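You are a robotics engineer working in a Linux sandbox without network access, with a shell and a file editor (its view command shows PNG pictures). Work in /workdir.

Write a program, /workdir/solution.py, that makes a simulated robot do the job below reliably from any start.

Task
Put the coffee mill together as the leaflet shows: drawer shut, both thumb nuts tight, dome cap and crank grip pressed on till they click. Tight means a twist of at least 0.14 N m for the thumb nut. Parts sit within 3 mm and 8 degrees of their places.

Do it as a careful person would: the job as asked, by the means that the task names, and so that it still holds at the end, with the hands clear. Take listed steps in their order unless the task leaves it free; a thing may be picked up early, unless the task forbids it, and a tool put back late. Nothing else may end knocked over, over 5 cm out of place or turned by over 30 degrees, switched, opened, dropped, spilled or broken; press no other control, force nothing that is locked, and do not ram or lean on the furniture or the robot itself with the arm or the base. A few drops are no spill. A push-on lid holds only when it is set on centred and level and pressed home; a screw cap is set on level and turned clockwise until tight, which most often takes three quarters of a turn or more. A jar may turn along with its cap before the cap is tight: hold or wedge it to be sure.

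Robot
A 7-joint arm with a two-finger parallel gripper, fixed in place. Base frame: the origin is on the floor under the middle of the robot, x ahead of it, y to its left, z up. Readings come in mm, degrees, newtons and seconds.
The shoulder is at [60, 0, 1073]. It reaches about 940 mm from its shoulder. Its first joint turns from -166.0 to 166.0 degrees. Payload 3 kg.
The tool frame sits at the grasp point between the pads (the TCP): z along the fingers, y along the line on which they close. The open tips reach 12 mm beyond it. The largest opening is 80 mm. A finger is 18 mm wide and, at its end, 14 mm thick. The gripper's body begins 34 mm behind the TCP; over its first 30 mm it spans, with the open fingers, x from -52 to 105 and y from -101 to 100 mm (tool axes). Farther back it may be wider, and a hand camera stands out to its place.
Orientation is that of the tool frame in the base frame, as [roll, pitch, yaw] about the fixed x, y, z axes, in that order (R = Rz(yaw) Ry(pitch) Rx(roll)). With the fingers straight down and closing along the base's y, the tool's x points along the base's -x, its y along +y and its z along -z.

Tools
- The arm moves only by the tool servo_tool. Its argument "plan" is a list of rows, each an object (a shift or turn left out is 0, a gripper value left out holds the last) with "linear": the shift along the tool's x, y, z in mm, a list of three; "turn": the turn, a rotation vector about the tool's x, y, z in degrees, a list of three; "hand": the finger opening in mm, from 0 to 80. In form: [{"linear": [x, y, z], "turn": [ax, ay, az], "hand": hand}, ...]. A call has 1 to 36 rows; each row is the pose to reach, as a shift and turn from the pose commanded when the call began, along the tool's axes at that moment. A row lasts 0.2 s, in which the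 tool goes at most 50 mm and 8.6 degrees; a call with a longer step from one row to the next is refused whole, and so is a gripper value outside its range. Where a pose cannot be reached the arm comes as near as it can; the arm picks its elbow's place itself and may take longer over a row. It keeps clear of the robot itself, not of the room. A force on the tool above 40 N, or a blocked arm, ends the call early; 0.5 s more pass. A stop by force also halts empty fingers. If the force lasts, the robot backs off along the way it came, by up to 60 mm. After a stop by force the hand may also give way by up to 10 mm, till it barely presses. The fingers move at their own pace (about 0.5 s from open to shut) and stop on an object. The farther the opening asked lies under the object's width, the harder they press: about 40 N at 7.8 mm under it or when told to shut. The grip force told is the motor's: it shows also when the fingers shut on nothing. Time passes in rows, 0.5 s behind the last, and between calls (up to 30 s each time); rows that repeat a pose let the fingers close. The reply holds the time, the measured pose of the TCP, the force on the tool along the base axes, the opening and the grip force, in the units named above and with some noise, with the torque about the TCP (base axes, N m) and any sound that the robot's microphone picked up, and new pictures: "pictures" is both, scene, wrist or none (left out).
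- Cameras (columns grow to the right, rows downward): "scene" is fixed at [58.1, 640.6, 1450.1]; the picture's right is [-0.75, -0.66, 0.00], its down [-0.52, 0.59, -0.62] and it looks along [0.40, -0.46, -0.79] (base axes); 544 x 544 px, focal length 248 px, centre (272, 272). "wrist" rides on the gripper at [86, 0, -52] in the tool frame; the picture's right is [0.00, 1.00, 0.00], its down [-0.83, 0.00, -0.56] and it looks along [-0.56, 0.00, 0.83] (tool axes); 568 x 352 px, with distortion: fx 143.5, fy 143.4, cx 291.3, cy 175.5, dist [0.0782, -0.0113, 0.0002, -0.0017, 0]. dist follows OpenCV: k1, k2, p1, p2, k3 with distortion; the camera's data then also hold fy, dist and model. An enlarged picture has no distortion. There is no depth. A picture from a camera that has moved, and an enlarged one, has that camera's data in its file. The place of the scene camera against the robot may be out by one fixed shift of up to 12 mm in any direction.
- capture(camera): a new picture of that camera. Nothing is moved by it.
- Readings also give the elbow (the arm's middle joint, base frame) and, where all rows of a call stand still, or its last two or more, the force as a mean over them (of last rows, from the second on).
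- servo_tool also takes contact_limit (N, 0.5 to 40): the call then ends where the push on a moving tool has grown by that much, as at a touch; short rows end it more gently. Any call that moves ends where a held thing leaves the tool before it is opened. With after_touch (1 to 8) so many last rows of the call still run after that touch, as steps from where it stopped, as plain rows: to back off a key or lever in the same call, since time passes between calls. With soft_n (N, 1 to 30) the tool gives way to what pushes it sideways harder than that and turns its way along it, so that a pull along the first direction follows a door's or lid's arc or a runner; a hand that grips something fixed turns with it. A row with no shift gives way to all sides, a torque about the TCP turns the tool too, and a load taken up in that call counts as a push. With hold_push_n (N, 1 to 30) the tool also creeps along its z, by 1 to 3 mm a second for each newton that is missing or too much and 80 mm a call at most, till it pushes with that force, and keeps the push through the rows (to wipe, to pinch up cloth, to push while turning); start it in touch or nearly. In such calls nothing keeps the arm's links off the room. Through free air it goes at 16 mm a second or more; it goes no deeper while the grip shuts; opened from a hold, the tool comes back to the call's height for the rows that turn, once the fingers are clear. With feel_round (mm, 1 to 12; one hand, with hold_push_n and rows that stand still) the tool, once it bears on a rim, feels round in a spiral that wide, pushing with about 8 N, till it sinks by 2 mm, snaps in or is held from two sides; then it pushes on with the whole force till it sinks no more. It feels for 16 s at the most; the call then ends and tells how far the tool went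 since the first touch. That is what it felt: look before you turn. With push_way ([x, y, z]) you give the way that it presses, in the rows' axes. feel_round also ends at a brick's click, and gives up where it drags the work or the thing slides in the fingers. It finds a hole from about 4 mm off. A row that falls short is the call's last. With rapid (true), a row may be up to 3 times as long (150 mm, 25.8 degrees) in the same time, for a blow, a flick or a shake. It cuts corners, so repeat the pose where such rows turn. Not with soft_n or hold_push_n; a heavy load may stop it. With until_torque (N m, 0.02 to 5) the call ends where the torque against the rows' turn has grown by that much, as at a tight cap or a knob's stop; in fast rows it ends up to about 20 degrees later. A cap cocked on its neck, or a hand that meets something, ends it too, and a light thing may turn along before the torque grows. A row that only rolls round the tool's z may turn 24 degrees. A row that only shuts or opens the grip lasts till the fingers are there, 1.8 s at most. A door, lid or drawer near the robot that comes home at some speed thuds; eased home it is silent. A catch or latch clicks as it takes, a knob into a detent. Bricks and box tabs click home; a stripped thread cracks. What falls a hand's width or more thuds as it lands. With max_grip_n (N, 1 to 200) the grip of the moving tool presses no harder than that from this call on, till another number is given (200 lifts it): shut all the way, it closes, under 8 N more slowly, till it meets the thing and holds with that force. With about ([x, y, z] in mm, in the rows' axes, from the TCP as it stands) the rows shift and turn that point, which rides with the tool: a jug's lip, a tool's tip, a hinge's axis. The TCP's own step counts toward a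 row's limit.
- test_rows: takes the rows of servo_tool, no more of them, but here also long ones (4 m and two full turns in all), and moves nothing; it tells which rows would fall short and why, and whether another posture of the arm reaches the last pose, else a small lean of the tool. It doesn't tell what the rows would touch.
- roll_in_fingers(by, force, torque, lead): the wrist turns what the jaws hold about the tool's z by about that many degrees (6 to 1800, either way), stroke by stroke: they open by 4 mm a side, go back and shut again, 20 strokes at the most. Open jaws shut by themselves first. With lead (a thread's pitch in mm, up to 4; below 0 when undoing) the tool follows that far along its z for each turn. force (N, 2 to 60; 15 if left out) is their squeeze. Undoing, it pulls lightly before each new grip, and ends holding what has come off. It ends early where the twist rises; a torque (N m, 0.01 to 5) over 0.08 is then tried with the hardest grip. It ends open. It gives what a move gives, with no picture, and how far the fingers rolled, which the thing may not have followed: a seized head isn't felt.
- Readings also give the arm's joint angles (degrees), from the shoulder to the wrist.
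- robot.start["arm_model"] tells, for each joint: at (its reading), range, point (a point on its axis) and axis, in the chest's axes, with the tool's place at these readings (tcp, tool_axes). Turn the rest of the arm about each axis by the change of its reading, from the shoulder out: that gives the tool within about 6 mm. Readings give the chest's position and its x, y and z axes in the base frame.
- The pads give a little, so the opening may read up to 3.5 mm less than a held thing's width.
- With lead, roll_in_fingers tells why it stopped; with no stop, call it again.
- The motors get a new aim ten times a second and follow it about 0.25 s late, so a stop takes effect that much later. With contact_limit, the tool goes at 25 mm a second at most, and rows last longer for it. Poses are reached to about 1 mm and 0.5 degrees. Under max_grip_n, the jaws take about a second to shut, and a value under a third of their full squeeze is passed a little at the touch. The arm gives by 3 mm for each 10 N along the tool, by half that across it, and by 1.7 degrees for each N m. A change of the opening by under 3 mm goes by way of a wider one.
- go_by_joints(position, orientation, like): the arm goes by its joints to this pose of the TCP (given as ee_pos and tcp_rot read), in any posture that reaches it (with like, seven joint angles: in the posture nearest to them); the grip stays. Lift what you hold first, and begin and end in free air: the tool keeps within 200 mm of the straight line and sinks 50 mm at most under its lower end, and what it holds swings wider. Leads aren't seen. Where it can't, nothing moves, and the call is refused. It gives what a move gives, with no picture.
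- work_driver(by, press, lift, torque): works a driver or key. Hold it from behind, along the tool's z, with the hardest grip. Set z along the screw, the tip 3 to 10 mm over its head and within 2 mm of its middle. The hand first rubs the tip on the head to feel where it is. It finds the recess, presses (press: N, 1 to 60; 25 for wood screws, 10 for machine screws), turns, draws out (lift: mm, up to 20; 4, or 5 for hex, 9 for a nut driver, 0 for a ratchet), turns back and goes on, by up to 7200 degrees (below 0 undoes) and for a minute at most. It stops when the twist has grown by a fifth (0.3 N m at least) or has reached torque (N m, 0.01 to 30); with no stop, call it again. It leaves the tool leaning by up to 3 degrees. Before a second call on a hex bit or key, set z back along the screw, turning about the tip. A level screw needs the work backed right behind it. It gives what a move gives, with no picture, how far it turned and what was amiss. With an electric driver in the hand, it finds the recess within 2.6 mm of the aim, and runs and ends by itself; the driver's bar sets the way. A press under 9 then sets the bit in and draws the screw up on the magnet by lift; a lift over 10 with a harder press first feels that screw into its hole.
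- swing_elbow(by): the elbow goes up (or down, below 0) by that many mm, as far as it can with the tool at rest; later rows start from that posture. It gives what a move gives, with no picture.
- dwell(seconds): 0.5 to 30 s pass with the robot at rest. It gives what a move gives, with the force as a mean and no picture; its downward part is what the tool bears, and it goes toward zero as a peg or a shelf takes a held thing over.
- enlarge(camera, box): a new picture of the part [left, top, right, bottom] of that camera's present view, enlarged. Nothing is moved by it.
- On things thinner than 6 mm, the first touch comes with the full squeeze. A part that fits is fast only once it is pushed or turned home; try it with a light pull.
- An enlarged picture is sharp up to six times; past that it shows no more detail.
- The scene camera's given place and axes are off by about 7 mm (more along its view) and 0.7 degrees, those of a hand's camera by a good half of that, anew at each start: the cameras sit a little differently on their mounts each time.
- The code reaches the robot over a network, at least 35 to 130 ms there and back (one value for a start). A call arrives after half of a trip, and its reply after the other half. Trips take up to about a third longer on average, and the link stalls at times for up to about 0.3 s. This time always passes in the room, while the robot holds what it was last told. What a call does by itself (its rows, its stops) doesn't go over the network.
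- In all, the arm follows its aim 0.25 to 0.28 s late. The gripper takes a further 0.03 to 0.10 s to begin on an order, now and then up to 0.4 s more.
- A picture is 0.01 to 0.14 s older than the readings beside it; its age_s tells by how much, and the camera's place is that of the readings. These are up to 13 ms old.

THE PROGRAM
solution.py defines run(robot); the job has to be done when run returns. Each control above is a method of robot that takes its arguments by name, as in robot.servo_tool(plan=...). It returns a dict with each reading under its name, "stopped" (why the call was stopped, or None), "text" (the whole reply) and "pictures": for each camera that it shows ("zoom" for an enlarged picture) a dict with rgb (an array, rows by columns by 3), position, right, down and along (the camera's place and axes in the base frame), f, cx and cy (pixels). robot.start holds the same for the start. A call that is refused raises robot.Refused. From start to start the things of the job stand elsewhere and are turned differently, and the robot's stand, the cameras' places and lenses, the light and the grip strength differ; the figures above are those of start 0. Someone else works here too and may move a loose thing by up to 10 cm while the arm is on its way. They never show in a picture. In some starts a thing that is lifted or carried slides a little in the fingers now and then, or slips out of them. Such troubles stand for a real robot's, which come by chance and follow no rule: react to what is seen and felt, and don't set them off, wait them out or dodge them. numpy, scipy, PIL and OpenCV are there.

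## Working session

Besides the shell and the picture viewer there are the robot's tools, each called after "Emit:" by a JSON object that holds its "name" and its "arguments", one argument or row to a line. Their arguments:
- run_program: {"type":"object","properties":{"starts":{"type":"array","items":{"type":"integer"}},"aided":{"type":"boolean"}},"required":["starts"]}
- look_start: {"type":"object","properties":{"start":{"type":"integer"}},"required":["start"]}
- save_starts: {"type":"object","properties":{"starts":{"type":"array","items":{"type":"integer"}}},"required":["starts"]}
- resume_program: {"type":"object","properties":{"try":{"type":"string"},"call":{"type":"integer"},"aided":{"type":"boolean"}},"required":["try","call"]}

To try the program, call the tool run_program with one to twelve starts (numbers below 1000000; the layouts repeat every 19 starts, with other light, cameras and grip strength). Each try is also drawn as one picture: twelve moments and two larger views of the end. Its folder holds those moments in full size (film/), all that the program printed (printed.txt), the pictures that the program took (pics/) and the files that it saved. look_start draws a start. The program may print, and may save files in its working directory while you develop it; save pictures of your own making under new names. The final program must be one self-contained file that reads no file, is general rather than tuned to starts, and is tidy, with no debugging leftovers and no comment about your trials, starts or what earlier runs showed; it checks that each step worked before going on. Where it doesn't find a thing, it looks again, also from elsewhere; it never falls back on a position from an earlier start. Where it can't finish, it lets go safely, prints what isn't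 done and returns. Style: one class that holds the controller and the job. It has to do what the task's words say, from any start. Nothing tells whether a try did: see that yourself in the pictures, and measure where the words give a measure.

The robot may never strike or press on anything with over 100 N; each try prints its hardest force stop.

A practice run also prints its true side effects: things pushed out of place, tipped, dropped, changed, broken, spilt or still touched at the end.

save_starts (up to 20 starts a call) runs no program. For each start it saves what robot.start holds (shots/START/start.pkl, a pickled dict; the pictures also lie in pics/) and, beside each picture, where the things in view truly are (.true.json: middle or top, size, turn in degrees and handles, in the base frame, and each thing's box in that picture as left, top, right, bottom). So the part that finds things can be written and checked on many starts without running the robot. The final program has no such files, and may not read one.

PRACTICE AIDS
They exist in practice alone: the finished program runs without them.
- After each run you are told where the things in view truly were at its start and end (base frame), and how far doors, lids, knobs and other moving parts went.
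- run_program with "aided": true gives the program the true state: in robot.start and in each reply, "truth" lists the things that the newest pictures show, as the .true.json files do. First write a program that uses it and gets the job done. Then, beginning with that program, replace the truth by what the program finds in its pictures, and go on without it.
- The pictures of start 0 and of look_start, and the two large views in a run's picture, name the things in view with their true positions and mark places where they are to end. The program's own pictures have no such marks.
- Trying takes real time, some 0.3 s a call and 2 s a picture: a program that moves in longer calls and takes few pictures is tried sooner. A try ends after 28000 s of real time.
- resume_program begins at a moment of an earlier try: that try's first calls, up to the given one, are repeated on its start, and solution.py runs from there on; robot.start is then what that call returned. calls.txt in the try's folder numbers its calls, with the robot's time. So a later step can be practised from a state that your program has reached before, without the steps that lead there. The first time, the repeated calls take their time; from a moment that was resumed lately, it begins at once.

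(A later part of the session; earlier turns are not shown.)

Emit:
{"name": "run_program", "arguments": {
  "starts": [570,571,572,573,574,575,576,577,578,579,580,597]
}}

```text
start 570: the program ran to its end; ended at 1193 s after 902 calls; force stops 0; side effects: none; picture: runs/041_start570/film.png
truly, at the start (base frame, mm): coffee mill case middle [591.0, 372.0, 787.0], turned -140.0 degrees; burr ring middle [426.0, 588.0, 759.0], turned 63.0 degrees; mill spindle middle [452.0, 500.0, 807.0], turned -47.0 degrees; bean hopper middle [700.0, 155.0, 769.0], turned 4.0 degrees; spindle sleeve middle [358.0, 673.0, 746.0], turned 65.0 degrees; setting wheel middle [521.0, 474.0, 744.0], turned -46.0 degrees; mill crank middle [546.0, 215.0, 750.0], turned -112.0 degrees; mill drawer middle [228.0, 466.0, 758.0], turned -58.0 degrees; thumb nut middle [392.0, 329.0, 749.0], turned -73.0 degrees; thumb nut middle [455.0, 185.0, 749.0], turned -44.0 degrees; dome cap middle [277.0, 573.0, 748.0], turned 17.0 degrees; crank grip middle [474.0, 653.0, 759.0], turned 35.0 degrees
truly, at the end (base frame, mm): coffee mill case middle [532.0, 349.0, 787.0], turned -70.0 degrees; burr ring middle [532.0, 349.0, 818.0], turned -7.0 degrees; mill spindle middle [532.0, 348.0, 861.0], turned -73.0 degrees; bean hopper middle [532.0, 348.0, 849.0], turned 110.0 degrees; setting wheel middle [533.0, 348.0, 895.0], turned -57.0 degrees; mill crank middle [545.0, 312.0, 907.0], turned -70.0 degrees; mill drawer middle [506.0, 341.0, 774.0], turned -70.0 degrees; thumb nut middle [473.0, 377.0, 833.0], turned -31.0 degrees; thumb nut middle [590.0, 321.0, 833.0], turned -96.0 degrees; dome cap middle [533.0, 348.0, 925.0], turned -23.0 degrees; crank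 grip middle [558.0, 276.0, 919.0], turned -6.0 degrees; parts block middle [392.0, 519.0, 747.0], turned -47.0 degrees; leaflet middle [785.0, 397.0, 888.0], turned -44.0 degrees
truly, parts that move: light switch rocker turns from -7 (shut) to 7 (open) degrees: 7 at the start, 7 to 7 on the way, 7 at the end
The coffee mill is put together.

start 571: the program ran to its end; ended at 1407 s after 1053 calls; force stops 0; side effects: none; picture: runs/041_start571/film.png
truly, at the start (base frame, mm): coffee mill case middle [540.0, 352.0, 787.0], turned -39.0 degrees; burr ring middle [322.0, 628.0, 750.0], turned -69.0 degrees; mill spindle middle [515.0, 523.0, 807.0], turned -39.0 degrees; bean hopper middle [638.0, 194.0, 769.0], turned 125.0 degrees; spindle sleeve middle [369.0, 210.0, 746.0], turned 156.0 degrees; setting wheel middle [440.0, 543.0, 758.0], turned -60.0 degrees; mill crank middle [436.0, 197.0, 750.0], turned -120.0 degrees; mill drawer middle [226.0, 360.0, 758.0], turned 37.0 degrees; thumb nut middle [360.0, 286.0, 749.0], turned 33.0 degrees; thumb nut middle [372.0, 433.0, 749.0], turned -163.0 degrees; dome cap middle [424.0, 279.0, 748.0], turned 30.0 degrees; crank grip middle [312.0, 375.0, 759.0], turned 22.0 degrees
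truly, at the end (base frame, mm): coffee mill case middle [601.0, 223.0, 787.0], turned -77.0 degrees; burr ring middle [601.0, 223.0, 818.0], turned -115.0 degrees; mill spindle middle [602.0, 223.0, 861.0], turned -69.0 degrees; bean hopper middle [602.0, 223.0, 849.0], turned 103.0 degrees; setting wheel middle [602.0, 223.0, 895.0], turned -93.0 degrees; mill crank middle [611.0, 186.0, 907.0], turned -76.0 degrees; mill drawer middle [574.0, 217.0, 774.0], turned -77.0 degrees; thumb nut middle [545.0, 258.0, 833.0], turned 68.0 degrees; thumb nut middle [656.0, 189.0, 833.0], turned 128.0 degrees; dome cap middle [603.0, 222.0, 924.0], turned 14.0 degrees; crank grip middle [621.0, 149.0, 920.0], turned -10.0 degrees; leaflet middle [748.0, 359.0, 888.0], turned -45.0 degrees; light switch rocker middle [874.0, 308.0, 1193.0], turned to 7.0 degrees (shut -7.0, open 7.0); parts block middle [453.0, 535.0, 747.0], turned -39.0 degrees
truly, parts that move: light switch rocker turns from -7 (shut) to 7 (open) degrees: 7 at the start, 7 to 7 on the way, 7 at the end
Fitting the setting wheel: the setting wheel is not where it was.
The coffee mill is put together.

start 572: the program ran to its end; ended at 1685 s after 1279 calls; force stops 1, the hardest at 40 N; side effects: none; picture: runs/041_start572/film.png
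truly, at the start (base frame, mm): coffee mill case middle [616.0, 277.0, 787.0], turned -45.0 degrees; burr ring middle [336.0, 501.0, 750.0], turned 106.0 degrees; mill spindle middle [529.0, 399.0, 807.0], turned -47.0 degrees; bean hopper middle [669.0, 9.0, 769.0], turned -2.0 degrees; spindle sleeve middle [377.0, 318.0, 746.0], turned -50.0 degrees; setting wheel middle [312.0, 412.0, 744.0], turned -175.0 degrees; mill crank middle [477.0, 218.0, 750.0], turned 134.0 degrees; mill drawer middle [288.0, 301.0, 758.0], turned -160.0 degrees; thumb nut middle [538.0, 79.0, 749.0], turned 131.0 degrees; thumb nut middle [505.0, 134.0, 749.0], turned -139.0 degrees; dome cap middle [380.0, 238.0, 748.0], turned 36.0 degrees; crank grip middle [404.0, 162.0, 759.0], turned 102.0 degrees
truly, at the end (base frame, mm): coffee mill case middle [634.0, 213.0, 787.0], turned -121.0 degrees; burr ring middle [634.0, 214.0, 818.0], turned 59.0 degrees; mill spindle middle [634.0, 213.0, 861.0], turned -78.0 degrees; bean hopper middle [634.0, 212.0, 849.0], turned 58.0 degrees; setting wheel middle [634.0, 212.0, 895.0], turned 154.0 degrees; mill crank middle [614.0, 180.0, 907.0], turned -121.0 degrees; mill drawer middle [611.0, 228.0, 774.0], turned -122.0 degrees; thumb nut middle [619.0, 276.0, 833.0], turned 95.0 degrees; thumb nut middle [649.0, 150.0, 833.0], turned 167.0 degrees; dome cap middle [633.0, 212.0, 924.0], turned 20.0 degrees; crank grip middle [594.0, 147.0, 921.0], turned 100.0 degrees; leaflet middle [817.0, 296.0, 888.0], turned -44.0 degrees; parts block middle [469.0, 419.0, 747.0], turned -47.0 degrees; light switch rocker middle [944.0, 237.0, 1193.0], turned to 7.0 degrees (shut -7.0, open 7.0)
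truly, parts that move: light switch rocker turns from -7 (shut) to 7 (open) degrees: 7 at the start, 7 to 7 on the way, 7 at the end
Fitting the thumb nut: the thumb nut left the fingers.
The coffee mill is put together.

start 573: the program ran to its end; ended at 1778 s after 1638 calls; force stops 0; side effects: none; picture: runs/041_start573/film.png
truly, at the start (base frame, mm): coffee mill case middle [712.0, 430.0, 787.0], turned 110.0 degrees; burr ring middle [543.0, 332.0, 750.0], turned -82.0 degrees; mill spindle middle [616.0, 538.0, 807.0], turned -51.0 degrees; bean hopper middle [839.0, 244.0, 769.0], turned -139.0 degrees; spindle sleeve middle [678.0, 620.0, 746.0], turned 82.0 degrees; setting wheel middle [433.0, 652.0, 744.0], turned -170.0 degrees; mill crank middle [673.0, 250.0, 750.0], turned 27.0 degrees; mill drawer middle [450.0, 398.0, 758.0], turned -82.0 degrees; thumb nut middle [745.0, 207.0, 749.0], turned 55.0 degrees; thumb nut middle [591.0, 369.0, 749.0], turned 131.0 degrees; dome cap middle [563.0, 515.0, 762.0], turned 75.0 degrees; crank grip middle [435.0, 509.0, 759.0], turned -127.0 degrees
truly, at the end (base frame, mm): coffee mill case middle [669.0, 380.0, 787.0], turned -98.0 degrees; mill spindle middle [668.0, 380.0, 861.0], turned -74.0 degrees; bean hopper middle [668.0, 379.0, 849.0], turned -98.0 degrees; spindle sleeve middle [770.0, 662.0, 746.0], turned 121.0 degrees; setting wheel middle [433.0, 652.0, 744.0], turned -170.0 degrees; mill crank middle [673.0, 250.0, 750.0], turned 27.0 degrees; mill drawer middle [642.0, 384.0, 774.0], turned -98.0 degrees; thumb nut middle [630.0, 432.0, 833.0], turned 54.0 degrees; thumb nut middle [708.0, 328.0, 833.0], turned 98.0 degrees; dome cap middle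 [563.0, 516.0, 762.0], turned 75.0 degrees; crank grip middle [435.0, 509.0, 759.0], turned -127.0 degrees; parts block middle [558.0, 562.0, 747.0], turned -51.0 degrees; spoon pot middle [240.0, 658.0, 782.0], turned -45.0 degrees; leaflet middle [918.0, 474.0, 888.0], turned -44.0 degrees; cup peg middle [279.0, 753.0, 787.0], turned -45.0 degrees; cup peg middle [322.0, 795.0, 787.0], turned -45.0 degrees
truly, parts that move: light switch rocker turns from -7 (shut) to 7 (open) degrees: 7 at the start, 7 to 7 on the way, 7 at the end
Fitting the drawer: the case left the fingers.
Fitting the sleeve: the fingers missed the sleeve.
Fitting the sleeve: the hand cannot get at the sleeve.
Fitting the sleeve: the hand cannot get at the sleeve.
Fitting the sleeve: the hand cannot get at the sleeve.
Fitting the sleeve: the hand cannot get at the sleeve.
Fitting the sleeve: the hand cannot get at the sleeve.
Fitting the sleeve: the hand cannot get at the sleeve.
Fitting the sleeve: the hand cannot get at the sleeve.
Fitting the sleeve: the hand cannot get at the sleeve.
Fitting the sleeve: the hand cannot get at the sleeve.
Fitting the sleeve: the hand cannot get at the sleeve.
Fitting the sleeve: the hand cannot get at the sleeve.
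Stopped: 12 attempts failed. Not done: sleeve, setting wheel, crank, dome cap, crank grip.

start 574: the program ran to its end; ended at 1462 s after 1156 calls; force stops 0; side effects: none; picture: runs/041_start574/film.png
truly, at the start (base frame, mm): coffee mill case middle [648.0, 374.0, 787.0], turned -48.0 degrees; burr ring middle [395.0, 592.0, 750.0], turned 77.0 degrees; mill spindle middle [571.0, 482.0, 807.0], turned -36.0 degrees; bean hopper middle [794.0, 233.0, 769.0], turned -117.0 degrees; spindle sleeve middle [342.0, 349.0, 746.0], turned -106.0 degrees; setting wheel middle [538.0, 431.0, 758.0], turned -102.0 degrees; mill crank middle [557.0, 156.0, 750.0], turned 105.0 degrees; mill drawer middle [460.0, 302.0, 758.0], turned -61.0 degrees; thumb nut middle [595.0, 258.0, 749.0], turned 30.0 degrees; thumb nut middle [609.0, 93.0, 749.0], turned 12.0 degrees; dome cap middle [517.0, 537.0, 762.0], turned -141.0 degrees; crank grip middle [332.0, 543.0, 759.0], turned -160.0 degrees; parts block middle [509.0, 490.0, 747.0], turned -36.0 degrees; spoon pot middle [205.0, 552.0, 782.0], turned -45.0 degrees
truly, at the end (base frame, mm): coffee mill case middle [625.0, 332.0, 787.0], turned -112.0 degrees; burr ring middle [625.0, 332.0, 818.0], turned 41.0 degrees; mill spindle middle [626.0, 331.0, 861.0], turned -57.0 degrees; bean hopper middle [625.0, 331.0, 849.0], turned 68.0 degrees; setting wheel middle [626.0, 331.0, 895.0], turned -107.0 degrees; mill crank middle [610.0, 296.0, 907.0], turned -114.0 degrees; mill drawer middle [600.0, 342.0, 774.0], turned -112.0 degrees; thumb nut middle [599.0, 391.0, 833.0], turned -103.0 degrees; thumb nut middle [651.0, 272.0, 833.0], turned -4.0 degrees; dome cap middle [626.0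, 330.0, 925.0], turned -163.0 degrees; crank grip middle [595.0, 261.0, 920.0], turned 163.0 degrees; parts block middle [509.0, 490.0, 747.0], turned -36.0 degrees; leaflet middle [882.0, 362.0, 888.0], turned -43.0 degrees
truly, parts that move: light switch rocker turns from -7 (shut) to 7 (open) degrees: 7 at the start, 7 to 7 on the way, 7 at the end
Fitting the drawer: the thumb nut is not where it was.
The coffee mill is put together.

start 575: the program ran to its end; ended at 1633 s after 1395 calls; force stops 0; side effects: none; picture: runs/041_start575/film.png
truly, at the start (base frame, mm): coffee mill case middle [612.0, 333.0, 787.0], turned 39.0 degrees; burr ring middle [493.0, 260.0, 750.0], turned 168.0 degrees; mill spindle middle [471.0, 517.0, 807.0], turned -34.0 degrees; bean hopper middle [715.0, 175.0, 769.0], turned -131.0 degrees; spindle sleeve middle [553.0, 613.0, 746.0], turned 103.0 degrees; setting wheel middle [239.0, 464.0, 744.0], turned -105.0 degrees; mill crank middle [544.0, 160.0, 750.0], turned 152.0 degrees; mill drawer middle [316.0, 316.0, 758.0], turned -4.0 degrees; thumb nut middle [500.0, 410.0, 749.0], turned -163.0 degrees; thumb nut middle [402.0, 275.0, 749.0], turned 104.0 degrees; dome cap middle [222.0, 522.0, 748.0], turned -101.0 degrees; crank grip middle [195.0, 427.0, 759.0], turned 180.0 degrees; leaflet middle [769.0, 399.0, 888.0], turned -46.0 degrees; parts block middle [408.0, 524.0, 747.0], turned -34.0 degrees
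truly, at the end (base frame, mm): coffee mill case middle [595.0, 273.0, 787.0], turned 15.0 degrees; burr ring middle [594.0, 274.0, 818.0], turned 155.0 degrees; mill spindle middle [595.0, 274.0, 861.0], turned -65.0 degrees; bean hopper middle [595.0, 274.0, 849.0], turned 15.0 degrees; setting wheel middle [596.0, 274.0, 895.0], turned -148.0 degrees; mill crank middle [632.0, 284.0, 907.0], turned 16.0 degrees; mill drawer middle [603.0, 247.0, 774.0], turned 15.0 degrees; thumb nut middle [627.0, 330.0, 833.0], turned 144.0 degrees; thumb nut middle [563.0, 217.0, 833.0], turned 4.0 degrees; dome cap middle [596.0, 273.0, 925.0], turned -145.0 degrees; crank grip middle [669.0, 295.0, 920.0], turned 137.0 degrees; leaflet middle [769.0, 399.0, 888.0], turned -46.0 degrees; light switch rocker middle [909.0, 343.0, 1193.0], turned to 7.0 degrees (shut -7.0, open 7.0)
truly, parts that move: light switch rocker turns from -7 (shut) to 7 (open) degrees: 7 at the start, 7 to 7 on the way, 7 at the end
Fitting the hopper: the hopper is not where it was.
The coffee mill is put together.

start 576: the program ran to its end; ended at 1372 s after 986 calls; force stops 0; side effects: none; picture: runs/041_start576/film.png
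truly, at the start (base frame, mm): coffee mill case middle [657.0, 332.0, 787.0], turned 144.0 degrees; burr ring middle [366.0, 522.0, 750.0], turned -99.0 degrees; mill spindle middle [648.0, 515.0, 807.0], turned -37.0 degrees; bean hopper middle [852.0, 121.0, 769.0], turned 96.0 degrees; spindle sleeve middle [411.0, 411.0, 746.0], turned -164.0 degrees; setting wheel middle [617.0, 655.0, 744.0], turned 100.0 degrees; mill crank middle [659.0, 145.0, 750.0], turned -92.0 degrees; mill drawer middle [460.0, 310.0, 758.0], turned 39.0 degrees; thumb nut middle [777.0, 23.0, 749.0], turned -30.0 degrees; thumb nut middle [577.0, 230.0, 749.0], turned 67.0 degrees; dome cap middle [507.0, 557.0, 762.0], turned 68.0 degrees; crank grip middle [470.0, 698.0, 759.0], turned 42.0 degrees; spoon pot middle [205.0, 552.0, 782.0], turned -45.0 degrees; cup peg middle [244.0, 647.0, 787.0], turned -45.0 degrees; post knob middle [160.0, 611.0, 751.0], turned -45.0 degrees; cup peg middle [202.0, 689.0, 787.0], turned -45.0 degrees
truly, at the end (base frame, mm): coffee mill case middle [516.0, 349.0, 787.0], turned -42.0 degrees; burr ring middle [516.0, 349.0, 818.0], turned -126.0 degrees; mill spindle middle [518.0, 348.0, 861.0], turned -49.0 degrees; bean hopper middle [517.0, 348.0, 849.0], turned -42.0 degrees; setting wheel middle [518.0, 348.0, 895.0], turned 133.0 degrees; mill crank middle [546.0, 322.0, 906.0], turned -42.0 degrees; mill drawer middle [498.0, 329.0, 774.0], turned -42.0 degrees; thumb nut middle [581.0, 352.0, 833.0], turned -20.0 degrees; thumb nut middle [451.0, 345.0, 833.0], turned 33.0 degrees; dome cap middle [518.0, 347.0, 925.0], turned 56.0 degrees; crank grip middle [575.0, 296.0, 919.0], turned 4.0 degrees; parts block middle [586.0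, 524.0, 747.0], turned -37.0 degrees; spoon pot middle [205.0, 552.0, 782.0], turned -45.0 degrees
The coffee mill is put together.

start 577: the program ran to its end; ended at 1513 s after 1130 calls; force stops 0; side effects: none; picture: runs/041_start577/film.png
truly, at the start (base frame, mm): coffee mill case middle [215.0, 618.0, 787.0], turned -117.0 degrees; burr ring middle [-222.0, 638.0, 750.0], turned 91.0 degrees; mill spindle middle [58.0, 675.0, 807.0], turned -2.0 degrees; bean hopper middle [400.0, 579.0, 769.0], turned 99.0 degrees; spindle sleeve middle [-99.0, 762.0, 746.0], turned 138.0 degrees; setting wheel middle [102.0, 403.0, 744.0], turned -138.0 degrees; mill crank middle [227.0, 435.0, 750.0], turned 145.0 degrees; mill drawer middle [42.0, 505.0, 758.0], turned -159.0 degrees; thumb nut middle [380.0, 402.0, 749.0], turned 145.0 degrees; thumb nut middle [385.0, 689.0, 749.0], turned -43.0 degrees; dome cap middle [-8.0, 717.0, 748.0], turned -107.0 degrees; crank grip middle [-89.0, 538.0, 759.0], turned -133.0 degrees; parts block middle [2.0, 647.0, 747.0], turned -2.0 degrees; leaflet middle [275.0, 783.0, 888.0], turned 0.0 degrees; light switch rocker middle [400.0, 836.0, 1193.0], turned to 7.0 degrees (shut -7.0, open 7.0)
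truly, at the end (base frame, mm): coffee mill case middle [216.0, 593.0, 787.0], turned -66.0 degrees; burr ring middle [216.0, 593.0, 818.0], turned 41.0 degrees; mill spindle middle [216.0, 592.0, 861.0], turned -23.0 degrees; bean hopper middle [216.0, 592.0, 849.0], turned 114.0 degrees; setting wheel middle [217.0, 591.0, 895.0], turned -146.0 degrees; mill crank middle [231.0, 556.0, 906.0], turned -68.0 degrees; mill drawer middle [191.0, 583.0, 774.0], turned -67.0 degrees; thumb nut middle [277.0, 570.0, 833.0], turned 126.0 degrees; thumb nut middle [156.0, 617.0, 833.0], turned -164.0 degrees; dome cap middle [216.0, 590.0, 925.0], turned -130.0 degrees; crank grip middle [245.0, 520.0, 919.0], turned -169.0 degrees; leaflet middle [275.0, 783.0, 888.0], turned 0.0 degrees; parts block middle [2.0, 646.0, 747.0], turned -2.0 degrees; light switch rocker middle [400.0, 836.0, 1193.0], turned to 7.0 degrees (shut -7.0, open 7.0)
truly, parts that move: light switch rocker turns from -7 (shut) to 7 (open) degrees: 7 at the start, 7 to 7 on the way, 7 at the end
The coffee mill is put together.

start 578: the program ran to its end; ended at 2079 s after 1530 calls; force stops 0; side effects: none; picture: runs/041_start578/film.png
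truly, at the start (base frame, mm): coffee mill case middle [446.0, 292.0, 787.0], turned 129.0 degrees; burr ring middle [340.0, 665.0, 750.0], turned -85.0 degrees; mill spindle middle [478.0, 552.0, 807.0], turned -44.0 degrees; bean hopper middle [632.0, 180.0, 769.0], turned -22.0 degrees; spindle sleeve middle [237.0, 502.0, 746.0], turned -74.0 degrees; setting wheel middle [140.0, 594.0, 744.0], turned 68.0 degrees; mill crank middle [583.0, 344.0, 750.0], turned -53.0 degrees; mill drawer middle [275.0, 385.0, 758.0], turned 49.0 degrees; thumb nut middle [501.0, 136.0, 749.0], turned -126.0 degrees; thumb nut middle [408.0, 153.0, 749.0], turned 93.0 degrees; crank grip middle [308.0, 459.0, 759.0], turned -122.0 degrees
truly, at the end (base frame, mm): coffee mill case middle [428.0, 286.0, 787.0], turned 139.0 degrees; bean hopper middle [427.0, 287.0, 849.0], turned -41.0 degrees; setting wheel middle [428.0, 287.0, 894.0], turned 27.0 degrees; mill crank middle [586.0, 321.0, 750.0], turned -79.0 degrees; mill drawer middle [445.0, 307.0, 774.0], turned 139.0 degrees; thumb nut middle [363.0, 282.0, 833.0], turned -158.0 degrees; thumb nut middle [493.0, 291.0, 833.0], turned 75.0 degrees; crank grip middle [308.0, 459.0, 759.0], turned -122.0 degrees; leaflet middle [712.0, 394.0, 888.0], turned -45.0 degrees; parts block middle [418.0, 569.0, 747.0], turned -44.0 degrees; light switch rocker middle [838.0, 343.0, 1193.0], turned to 7.0 degrees (shut -7.0, open 7.0)
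truly, parts that move: light switch rocker turns from -7 (shut) to 7 (open) degrees: 7 at the start, 7 to 7 on the way, 7 at the end
Fitting the crank: the crank is not where it was.
Fitting the crank: the hand met something on its way.
Fitting the crank: the hand met something on its way.
Fitting the crank: the hand met something on its way.
Fitting the crank: the hand met something on its way.
Fitting the crank: the hand met something on its way.
Fitting the crank: the hand met something on its way.
Fitting the crank: the hand met something on its way.
Fitting the crank: the hand met something on its way.
Fitting the crank: the hand met something on its way.
Fitting the crank: the hand met something on its way.
Fitting the crank: the hand met something on its way.
Stopped: 12 attempts failed. Not done: crank, dome cap, crank grip.

start 579: the program ran to its end; ended at 843 s after 895 calls; force stops 0; side effects: none; picture: runs/041_start579/film.png
truly, at the start (base frame, mm): coffee mill case middle [516.0, 429.0, 787.0], turned -61.0 degrees; burr ring middle [264.0, 534.0, 750.0], turned 137.0 degrees; mill spindle middle [482.0, 606.0, 807.0], turned -35.0 degrees; bean hopper middle [644.0, 290.0, 769.0], turned 81.0 degrees; spindle sleeve middle [186.0, 497.0, 746.0], turned 96.0 degrees; setting wheel middle [264.0, 666.0, 744.0], turned 135.0 degrees; mill crank middle [444.0, 290.0, 750.0], turned 49.0 degrees; mill drawer middle [306.0, 407.0, 758.0], turned -123.0 degrees; thumb nut middle [558.0, 209.0, 749.0], turned -50.0 degrees; thumb nut middle [411.0, 340.0, 749.0], turned 173.0 degrees; dome cap middle [321.0, 592.0, 748.0], turned 82.0 degrees; crank grip middle [347.0, 525.0, 759.0], turned -66.0 degrees; parts block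 middle [420.0, 613.0, 747.0], turned -35.0 degrees; spoon pot middle [99.0, 658.0, 782.0], turned -45.0 degrees; cup peg middle [138.0, 753.0, 787.0], turned -45.0 degrees
truly, at the end (base frame, mm): coffee mill case middle [514.0, 429.0, 787.0], turned -80.0 degrees; burr ring middle [283.0, 534.0, 750.0], turned 145.0 degrees; mill spindle middle [482.0, 606.0, 807.0], turned -35.0 degrees; bean hopper middle [644.0, 290.0, 769.0], turned 81.0 degrees; spindle sleeve middle [186.0, 497.0, 746.0], turned 96.0 degrees; setting wheel middle [264.0, 666.0, 744.0], turned 135.0 degrees; mill crank middle [444.0, 290.0, 750.0], turned 49.0 degrees; mill drawer middle [488.0, 425.0, 774.0], turned -80.0 degrees; thumb nut middle [558.0, 209.0, 749.0], turned -50.0 degrees; thumb nut middle [411.0, 340.0, 749.0], turned 173.0 degrees; dome cap middle [321.0, 592.0, 748.0], turned 82.0 degrees; crank grip middle [347.0, 525.0, 759.0], turned -66.0 degrees; leaflet middle [758.0, 482.0, 888.0], turned -45.0 degrees; parts block middle [420.0, 613.0, 747.0], turned -35.0 degrees
Fitting the burr ring: the burr ring left the fingers.
Fitting the burr ring: the hand cannot get at the burr ring.
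Fitting the burr ring: the hand cannot get at the burr ring.
Fitting the burr ring: the hand cannot get at the burr ring.
Fitting the burr ring: the hand cannot get at the burr ring.
Fitting the burr ring: the hand cannot get at the burr ring.
Fitting the burr ring: the hand cannot get at the burr ring.
Fitting the burr ring: the hand cannot get at the burr ring.
Fitting the burr ring: the hand cannot get at the burr ring.
Fitting the burr ring: the hand cannot get at the burr ring.
Fitting the burr ring: the hand cannot get at the burr ring.
Fitting the burr ring: the hand cannot get at the burr ring.
Stopped: 12 attempts failed. Not done: burr ring, spindle, hopper, thumb nut, thumb nut, sleeve, setting wheel, crank, dome cap, crank grip.

start 580: the program ran to its end; ended at 1297 s after 971 calls; force stops 0; side effects: none; picture: runs/041_start580/film.png
truly, at the start (base frame, mm): coffee mill case middle [566.0, 304.0, 787.0], turned -45.0 degrees; burr ring middle [466.0, 361.0, 757.0], turned -149.0 degrees; mill spindle middle [474.0, 438.0, 807.0], turned -45.0 degrees; bean hopper middle [694.0, 184.0, 769.0], turned 29.0 degrees; spindle sleeve middle [370.0, 572.0, 746.0], turned 162.0 degrees; setting wheel middle [420.0, 157.0, 744.0], turned -54.0 degrees; mill crank middle [549.0, 108.0, 750.0], turned 14.0 degrees; mill drawer middle [245.0, 532.0, 758.0], turned -20.0 degrees; thumb nut middle [328.0, 397.0, 749.0], turned -177.0 degrees; thumb nut middle [598.0, 35.0, 749.0], turned -76.0 degrees; dome cap middle [210.0, 323.0, 748.0], turned -86.0 degrees; crank grip middle [288.0, 333.0, 759.0], turned 14.0 degrees; spoon pot middle [99.0, 516.0, 782.0], turned -45.0 degrees; parts block middle [414.0, 456.0, 747.0],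 turned -45.0 degrees; cup peg middle [138.0, 612.0, 787.0], turned -45.0 degrees; cup peg middle [180.0, 654.0, 787.0], turned -45.0 degrees
truly, at the end (base frame, mm): coffee mill case middle [530.0, 232.0, 787.0], turned -50.0 degrees; burr ring middle [530.0, 233.0, 818.0], turned -176.0 degrees; mill spindle middle [531.0, 231.0, 861.0], turned -83.0 degrees; bean hopper middle [531.0, 231.0, 849.0], turned 130.0 degrees; setting wheel middle [532.0, 231.0, 895.0], turned -59.0 degrees; mill crank middle [557.0, 203.0, 906.0], turned -48.0 degrees; mill drawer middle [509.0, 214.0, 774.0], turned -50.0 degrees; thumb nut middle [465.0, 237.0, 833.0], turned -173.0 degrees; thumb nut middle [595.0, 226.0, 833.0], turned -88.0 degrees; dome cap middle [532.0, 231.0, 925.0], turned -120.0 degrees; crank grip middle [583.0, 174.0, 919.0], turned -21.0 degrees; leaflet middle [746.0, 359.0, 888.0], turned -46.0 degrees; parts block middle [414.0, 456.0, 747.0], turned -45.0 degrees
The coffee mill is put together.

start 597: the program ran to its end; ended at 1456 s after 1088 calls; force stops 0; side effects: none; picture: runs/041_start597/film.png
truly, at the start (base frame, mm): coffee mill case middle [446.0, 292.0, 787.0], turned 129.0 degrees; burr ring middle [340.0, 665.0, 750.0], turned -85.0 degrees; mill spindle middle [478.0, 552.0, 807.0], turned -44.0 degrees; bean hopper middle [632.0, 180.0, 769.0], turned -22.0 degrees; spindle sleeve middle [237.0, 502.0, 746.0], turned -74.0 degrees; setting wheel middle [140.0, 594.0, 744.0], turned 68.0 degrees; mill crank middle [583.0, 344.0, 750.0], turned -53.0 degrees; mill drawer middle [275.0, 385.0, 758.0], turned 49.0 degrees; thumb nut middle [501.0, 136.0, 749.0], turned -126.0 degrees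; thumb nut middle [408.0, 153.0, 749.0], turned 93.0 degrees; crank grip middle [308.0, 459.0, 759.0], turned -122.0 degrees
truly, at the end (base frame, mm): coffee mill case middle [426.0, 291.0, 787.0], turned 149.0 degrees; burr ring middle [426.0, 292.0, 818.0], turned -101.0 degrees; mill spindle middle [426.0, 292.0, 861.0], turned -60.0 degrees; bean hopper middle [426.0, 292.0, 849.0], turned -31.0 degrees; setting wheel middle [425.0, 292.0, 895.0], turned 10.0 degrees; mill crank middle [394.0, 313.0, 907.0], turned 147.0 degrees; mill drawer middle [440.0, 315.0, 774.0], turned 149.0 degrees; thumb nut middle [363.0, 276.0, 833.0], turned -135.0 degrees; thumb nut middle [489.0, 306.0, 833.0], turned 83.0 degrees; dome cap middle [425.0, 292.0, 925.0], turned 47.0 degrees; crank grip middle [361.0, 334.0, 919.0], turned -141.0 degrees; leaflet middle [712.0, 394.0, 888.0], turned -45.0 degrees; parts block middle [418.0, 569.0, 747.0], turned -44.0 degrees; light switch rocker middle [838.0, 343.0, 1193.0], turned to 7.0 degrees (shut -7.0, open 7.0)
truly, parts that move: light switch rocker turns from -7 (shut) to 7 (open) degrees: 7 at the start, 7 to 7 on the way, 7 at the end
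Fitting the setting wheel: the setting wheel left the fingers.
Fitting the crank: the crank is not where it was.
The coffee mill is put together.
```

```bash
cd /workdir; ls runs/041_start579 runs/041_start579/film; ls runs/041_start579/pics | wc -l; head -c 1500 runs/041_start579/calls.txt; echo; grep -n -i -E "left|stop|thud" runs/041_start579/calls.txt | head; cat dev/seg.sh; cat dev/h_log.py
```

```text
runs/041_start579:
calls.txt
film
film.png
pics
printed.txt
solution.py

runs/041_start579/film:
00_0s.png
01_24s.png
02_76s.png
03_115s.png
04_157s.png
05_202s.png
06_258s.png
07_328s.png
08_419s.png
09_579s.png
10_720s.png
11_843s.png
1182
1 1.1 s dwell
2 1.1 s capture
3 1.2 s capture
4 4.6 s servo_tool
5 4.6 s enlarge
6 4.7 s enlarge
7 4.8 s enlarge
8 4.9 s enlarge
9 8.5 s servo_tool
10 8.6 s enlarge
11 8.6 s enlarge
12 8.7 s enlarge
13 8.8 s enlarge
14 10.4 s servo_tool
15 10.4 s enlarge
16 12.2 s servo_tool
17 16.6 s servo_tool
18 16.6 s enlarge
19 16.7 s enlarge
20 16.8 s enlarge
21 16.9 s enlarge
22 17.0 s enlarge
23 17.1 s enlarge
24 20.3 s servo_tool
25 20.3 s enlarge
26 20.4 s enlarge
27 20.5 s enlarge
28 20.6 s enlarge
29 20.6 s enlarge
30 20.7 s enlarge
31 24.3 s servo_tool
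32 24.4 s enlarge
33 24.5 s enlarge
34 24.6 s enlarge
35 24.6 s enlarge
36 24.7 s enlarge
37 24.8 s enlarge
38 27.6 s servo_tool
39 27.7 s enlarge
40 27.8 s enlarge
41 27.8 s enlarge
42 27.9 s enlarge
43 28.0 s enlarge
44 31.6 s servo_tool
45 31.7 s enlarge
46 31.8 s enlarge
47 31.8 s enlarge
48 31.9 s enlarge
49 32.0 s enlarge
50 32.1 s enlarge
51 34.1 s servo_tool
52 34.1 s enlarge
53 34.2 s enlarge
54 34.3 s enlarge
55 34.4 s enlarge
56 34.5 s enlarge
57 37.9 s servo_tool
58 38.0 s enlarge
59 38.1 s enlarge
60 38.2 s enlarge
61 38.3 s enlarge
62 38.4 s enlarge
63 38.5 s enlarge
64 69.8 s servo_tool
65 72.8 s servo_tool
66 74.4 s servo_tool
67 74.4 s enlarge
68 75.6 s servo_tool
69 79.1 s servo_tool
70 79.2 s enlarge
71 80.3 s servo_tool
72 81.7 s servo_tool
73 83.0 s servo_tool
74 90.4 s servo_tool
75 92.4 s servo_tool
76 93.8 s servo_tool
77 95.7 s servo_tool
78 95.8 s enlarge
79 97.3 s servo_tool
80 98.3 s servo_tool
81 100.5 
#!/bin/bash
# seg.sh RUN from to [grep pattern]
awk -v a=$2 -v b=$3 '/^  [0-9]+ /{n=$1} n>=a && n<=b' /workdir/runs/$1/log.txt | grep -E "${4:-.}" | sed -E 's/servo_tool/sv/; s/ +/ /g; s/\{.contact_limit.: ([0-9.]+)\}/cl\1/; s/, /,/g' | cut -c1-${5:-150}
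import pickle,time,traceback,os
np.set_printoptions(precision=2,suppress=True,linewidth=220)
LOG=open('log.txt','w',buffering=1)
TN={'coffee mill case':'case','burr ring':'ring','mill spindle':'spindle','bean hopper':'hopper','spindle sleeve':'sleeve','setting wheel':'wheel','mill crank':'crank','mill drawer':'drawer','thumb nut':'nut','dome cap':'cap','crank grip':'grip','parts block':'block'}
def note(*a): print(*[f'{x:.2f}' if isinstance(x,float) else x for x in a],file=LOG)
MillBuilder.note=staticmethod(note)
class Proxy:
    def __init__(s,robot,n=0): s.r=robot; s.n=n; s.start=robot.start; s.Refused=robot.Refused; s.truth=[]
    def __getattr__(s,k):
        def call(**kw):
            r=getattr(s.r,k)(**kw); s.n+=1
            if r.get('truth'): s.truth=r['truth']
            LAST.n,LAST.truth=s.n,s.truth
            if k not in('enlarge','capture','test_rows'):
                note(' ',s.n,k,len(kw.get('plan',())),{a:b for a,b in kw.items() if a not in('plan','position','orientation','like')} or '',r['clock'],r['ee_pos'],'F',r['ft_force'],'M',r['moment'][2],'o',r['opening'],'q',*np.rint(r['joint angles']).astype(int),str(r['stopped'] or '').replace('the force on the tool changed by as much as was asked','TOUCH').replace('stopped in ','')[:200],'HEARD '+str(r['heard']) if r.get('heard') else '')
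            elif r.get('heard'): note(' ',s.n,k,'HEARD',r['heard'])
            return r
        return call
LAST=Record(n=0,truth=[],view=None)
def keep(tag,v,**k):
    v=dict(vars(v)); v.pop('tones'); v['rgb']=cv2.imencode('.png',v['rgb'])[1]; v['cover']=[(o.kind,o.frame) for o in v['cover']]
    pickle.dump(dict(tag=tag,n=LAST.n,view=v,truth=LAST.truth,**k),open('looks.pkl','ab'))
def watch():
    zm=MillBuilder.zoom
    def zoom(b,*a): LAST.view=zm(b,*a); return LAST.view
    MillBuilder.zoom=zoom
    g=globals(); tr=g['track']
    def track(part,views,others,*a):
        f=part.frame; ok=tr(part,views,others,*a)
        if len(views)==1: keep('track',views[0],kind=part.kind,before=f,after=part.frame,slack=part.slack,others=[(o.kind,o.frame) for o in others],score=part.score)
        note('   track',LAST.n,part.kind,len(views),ok,float(part.score),(part.frame-f)[:3,3],turn_between(f,part.frame)); return ok
    g['track']=track
    ch=MillBuilder.check_hold
    def check_hold(b,*a):
        f=b.in_hand; r=ch(b,*a); p=b.load()[0]; keep('hold',LAST.view,kind=p.kind,before=f,after=b.in_hand,tool=b.tool)
        t=[x for x in b.robot.truth if TN.get(x['name'])==p.kind and 'centre' in x]; t=min(t,key=lambda x:norm(middle_of(p)-x['centre'])) if t else None
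        note('   hold',b.robot.n,p.kind,float(b.held.score),(b.in_hand-f)[:3,3],turn_between(f,b.in_hand),*(['true-est',t['centre']-middle_of(p),'tilt',t.get('tilt'),float(tilt(p.frame))] if t else [])); return r
    MillBuilder.check_hold=check_hold
def save_state(b,tag):
    d={k:v for k,v in vars(b).items() if k not in('robot','parts','held','reading','station_shifts')}
    d['parts']=[{k:(LEAFLET.index(v) if False else [i for i,s in enumerate(LEAFLET) if s is v][0] if k=='step' and v else v) for k,v in vars(p).items() if k!='body'} for p in b.parts]
    d['held']=[i for i,p in enumerate(b.parts) if p is b.held]; d['n']=b.robot.n
    pickle.dump(d,open(f'state_{b.robot.n}.pkl','wb')); note('STATE',b.robot.n,tag)
def load_state(robot,path):
    d=pickle.load(open(path,'rb')); b=MillBuilder.__new__(MillBuilder); vars(b).update(d); b.robot=Proxy(robot,d['n'])
    b.parts=[Record(**p,body=SHAPES[p['kind']]) for p in d['parts']]
    for p in b.parts: vars(p).setdefault('turned',0); p.step=None if p.step is None else LEAFLET[p.step]
    b.held=b.parts[d['held'][0]] if d['held'] else None; b.reading=b.robot.dwell(seconds=.5); b.aim=d.get('aim',b.tool); return b
```

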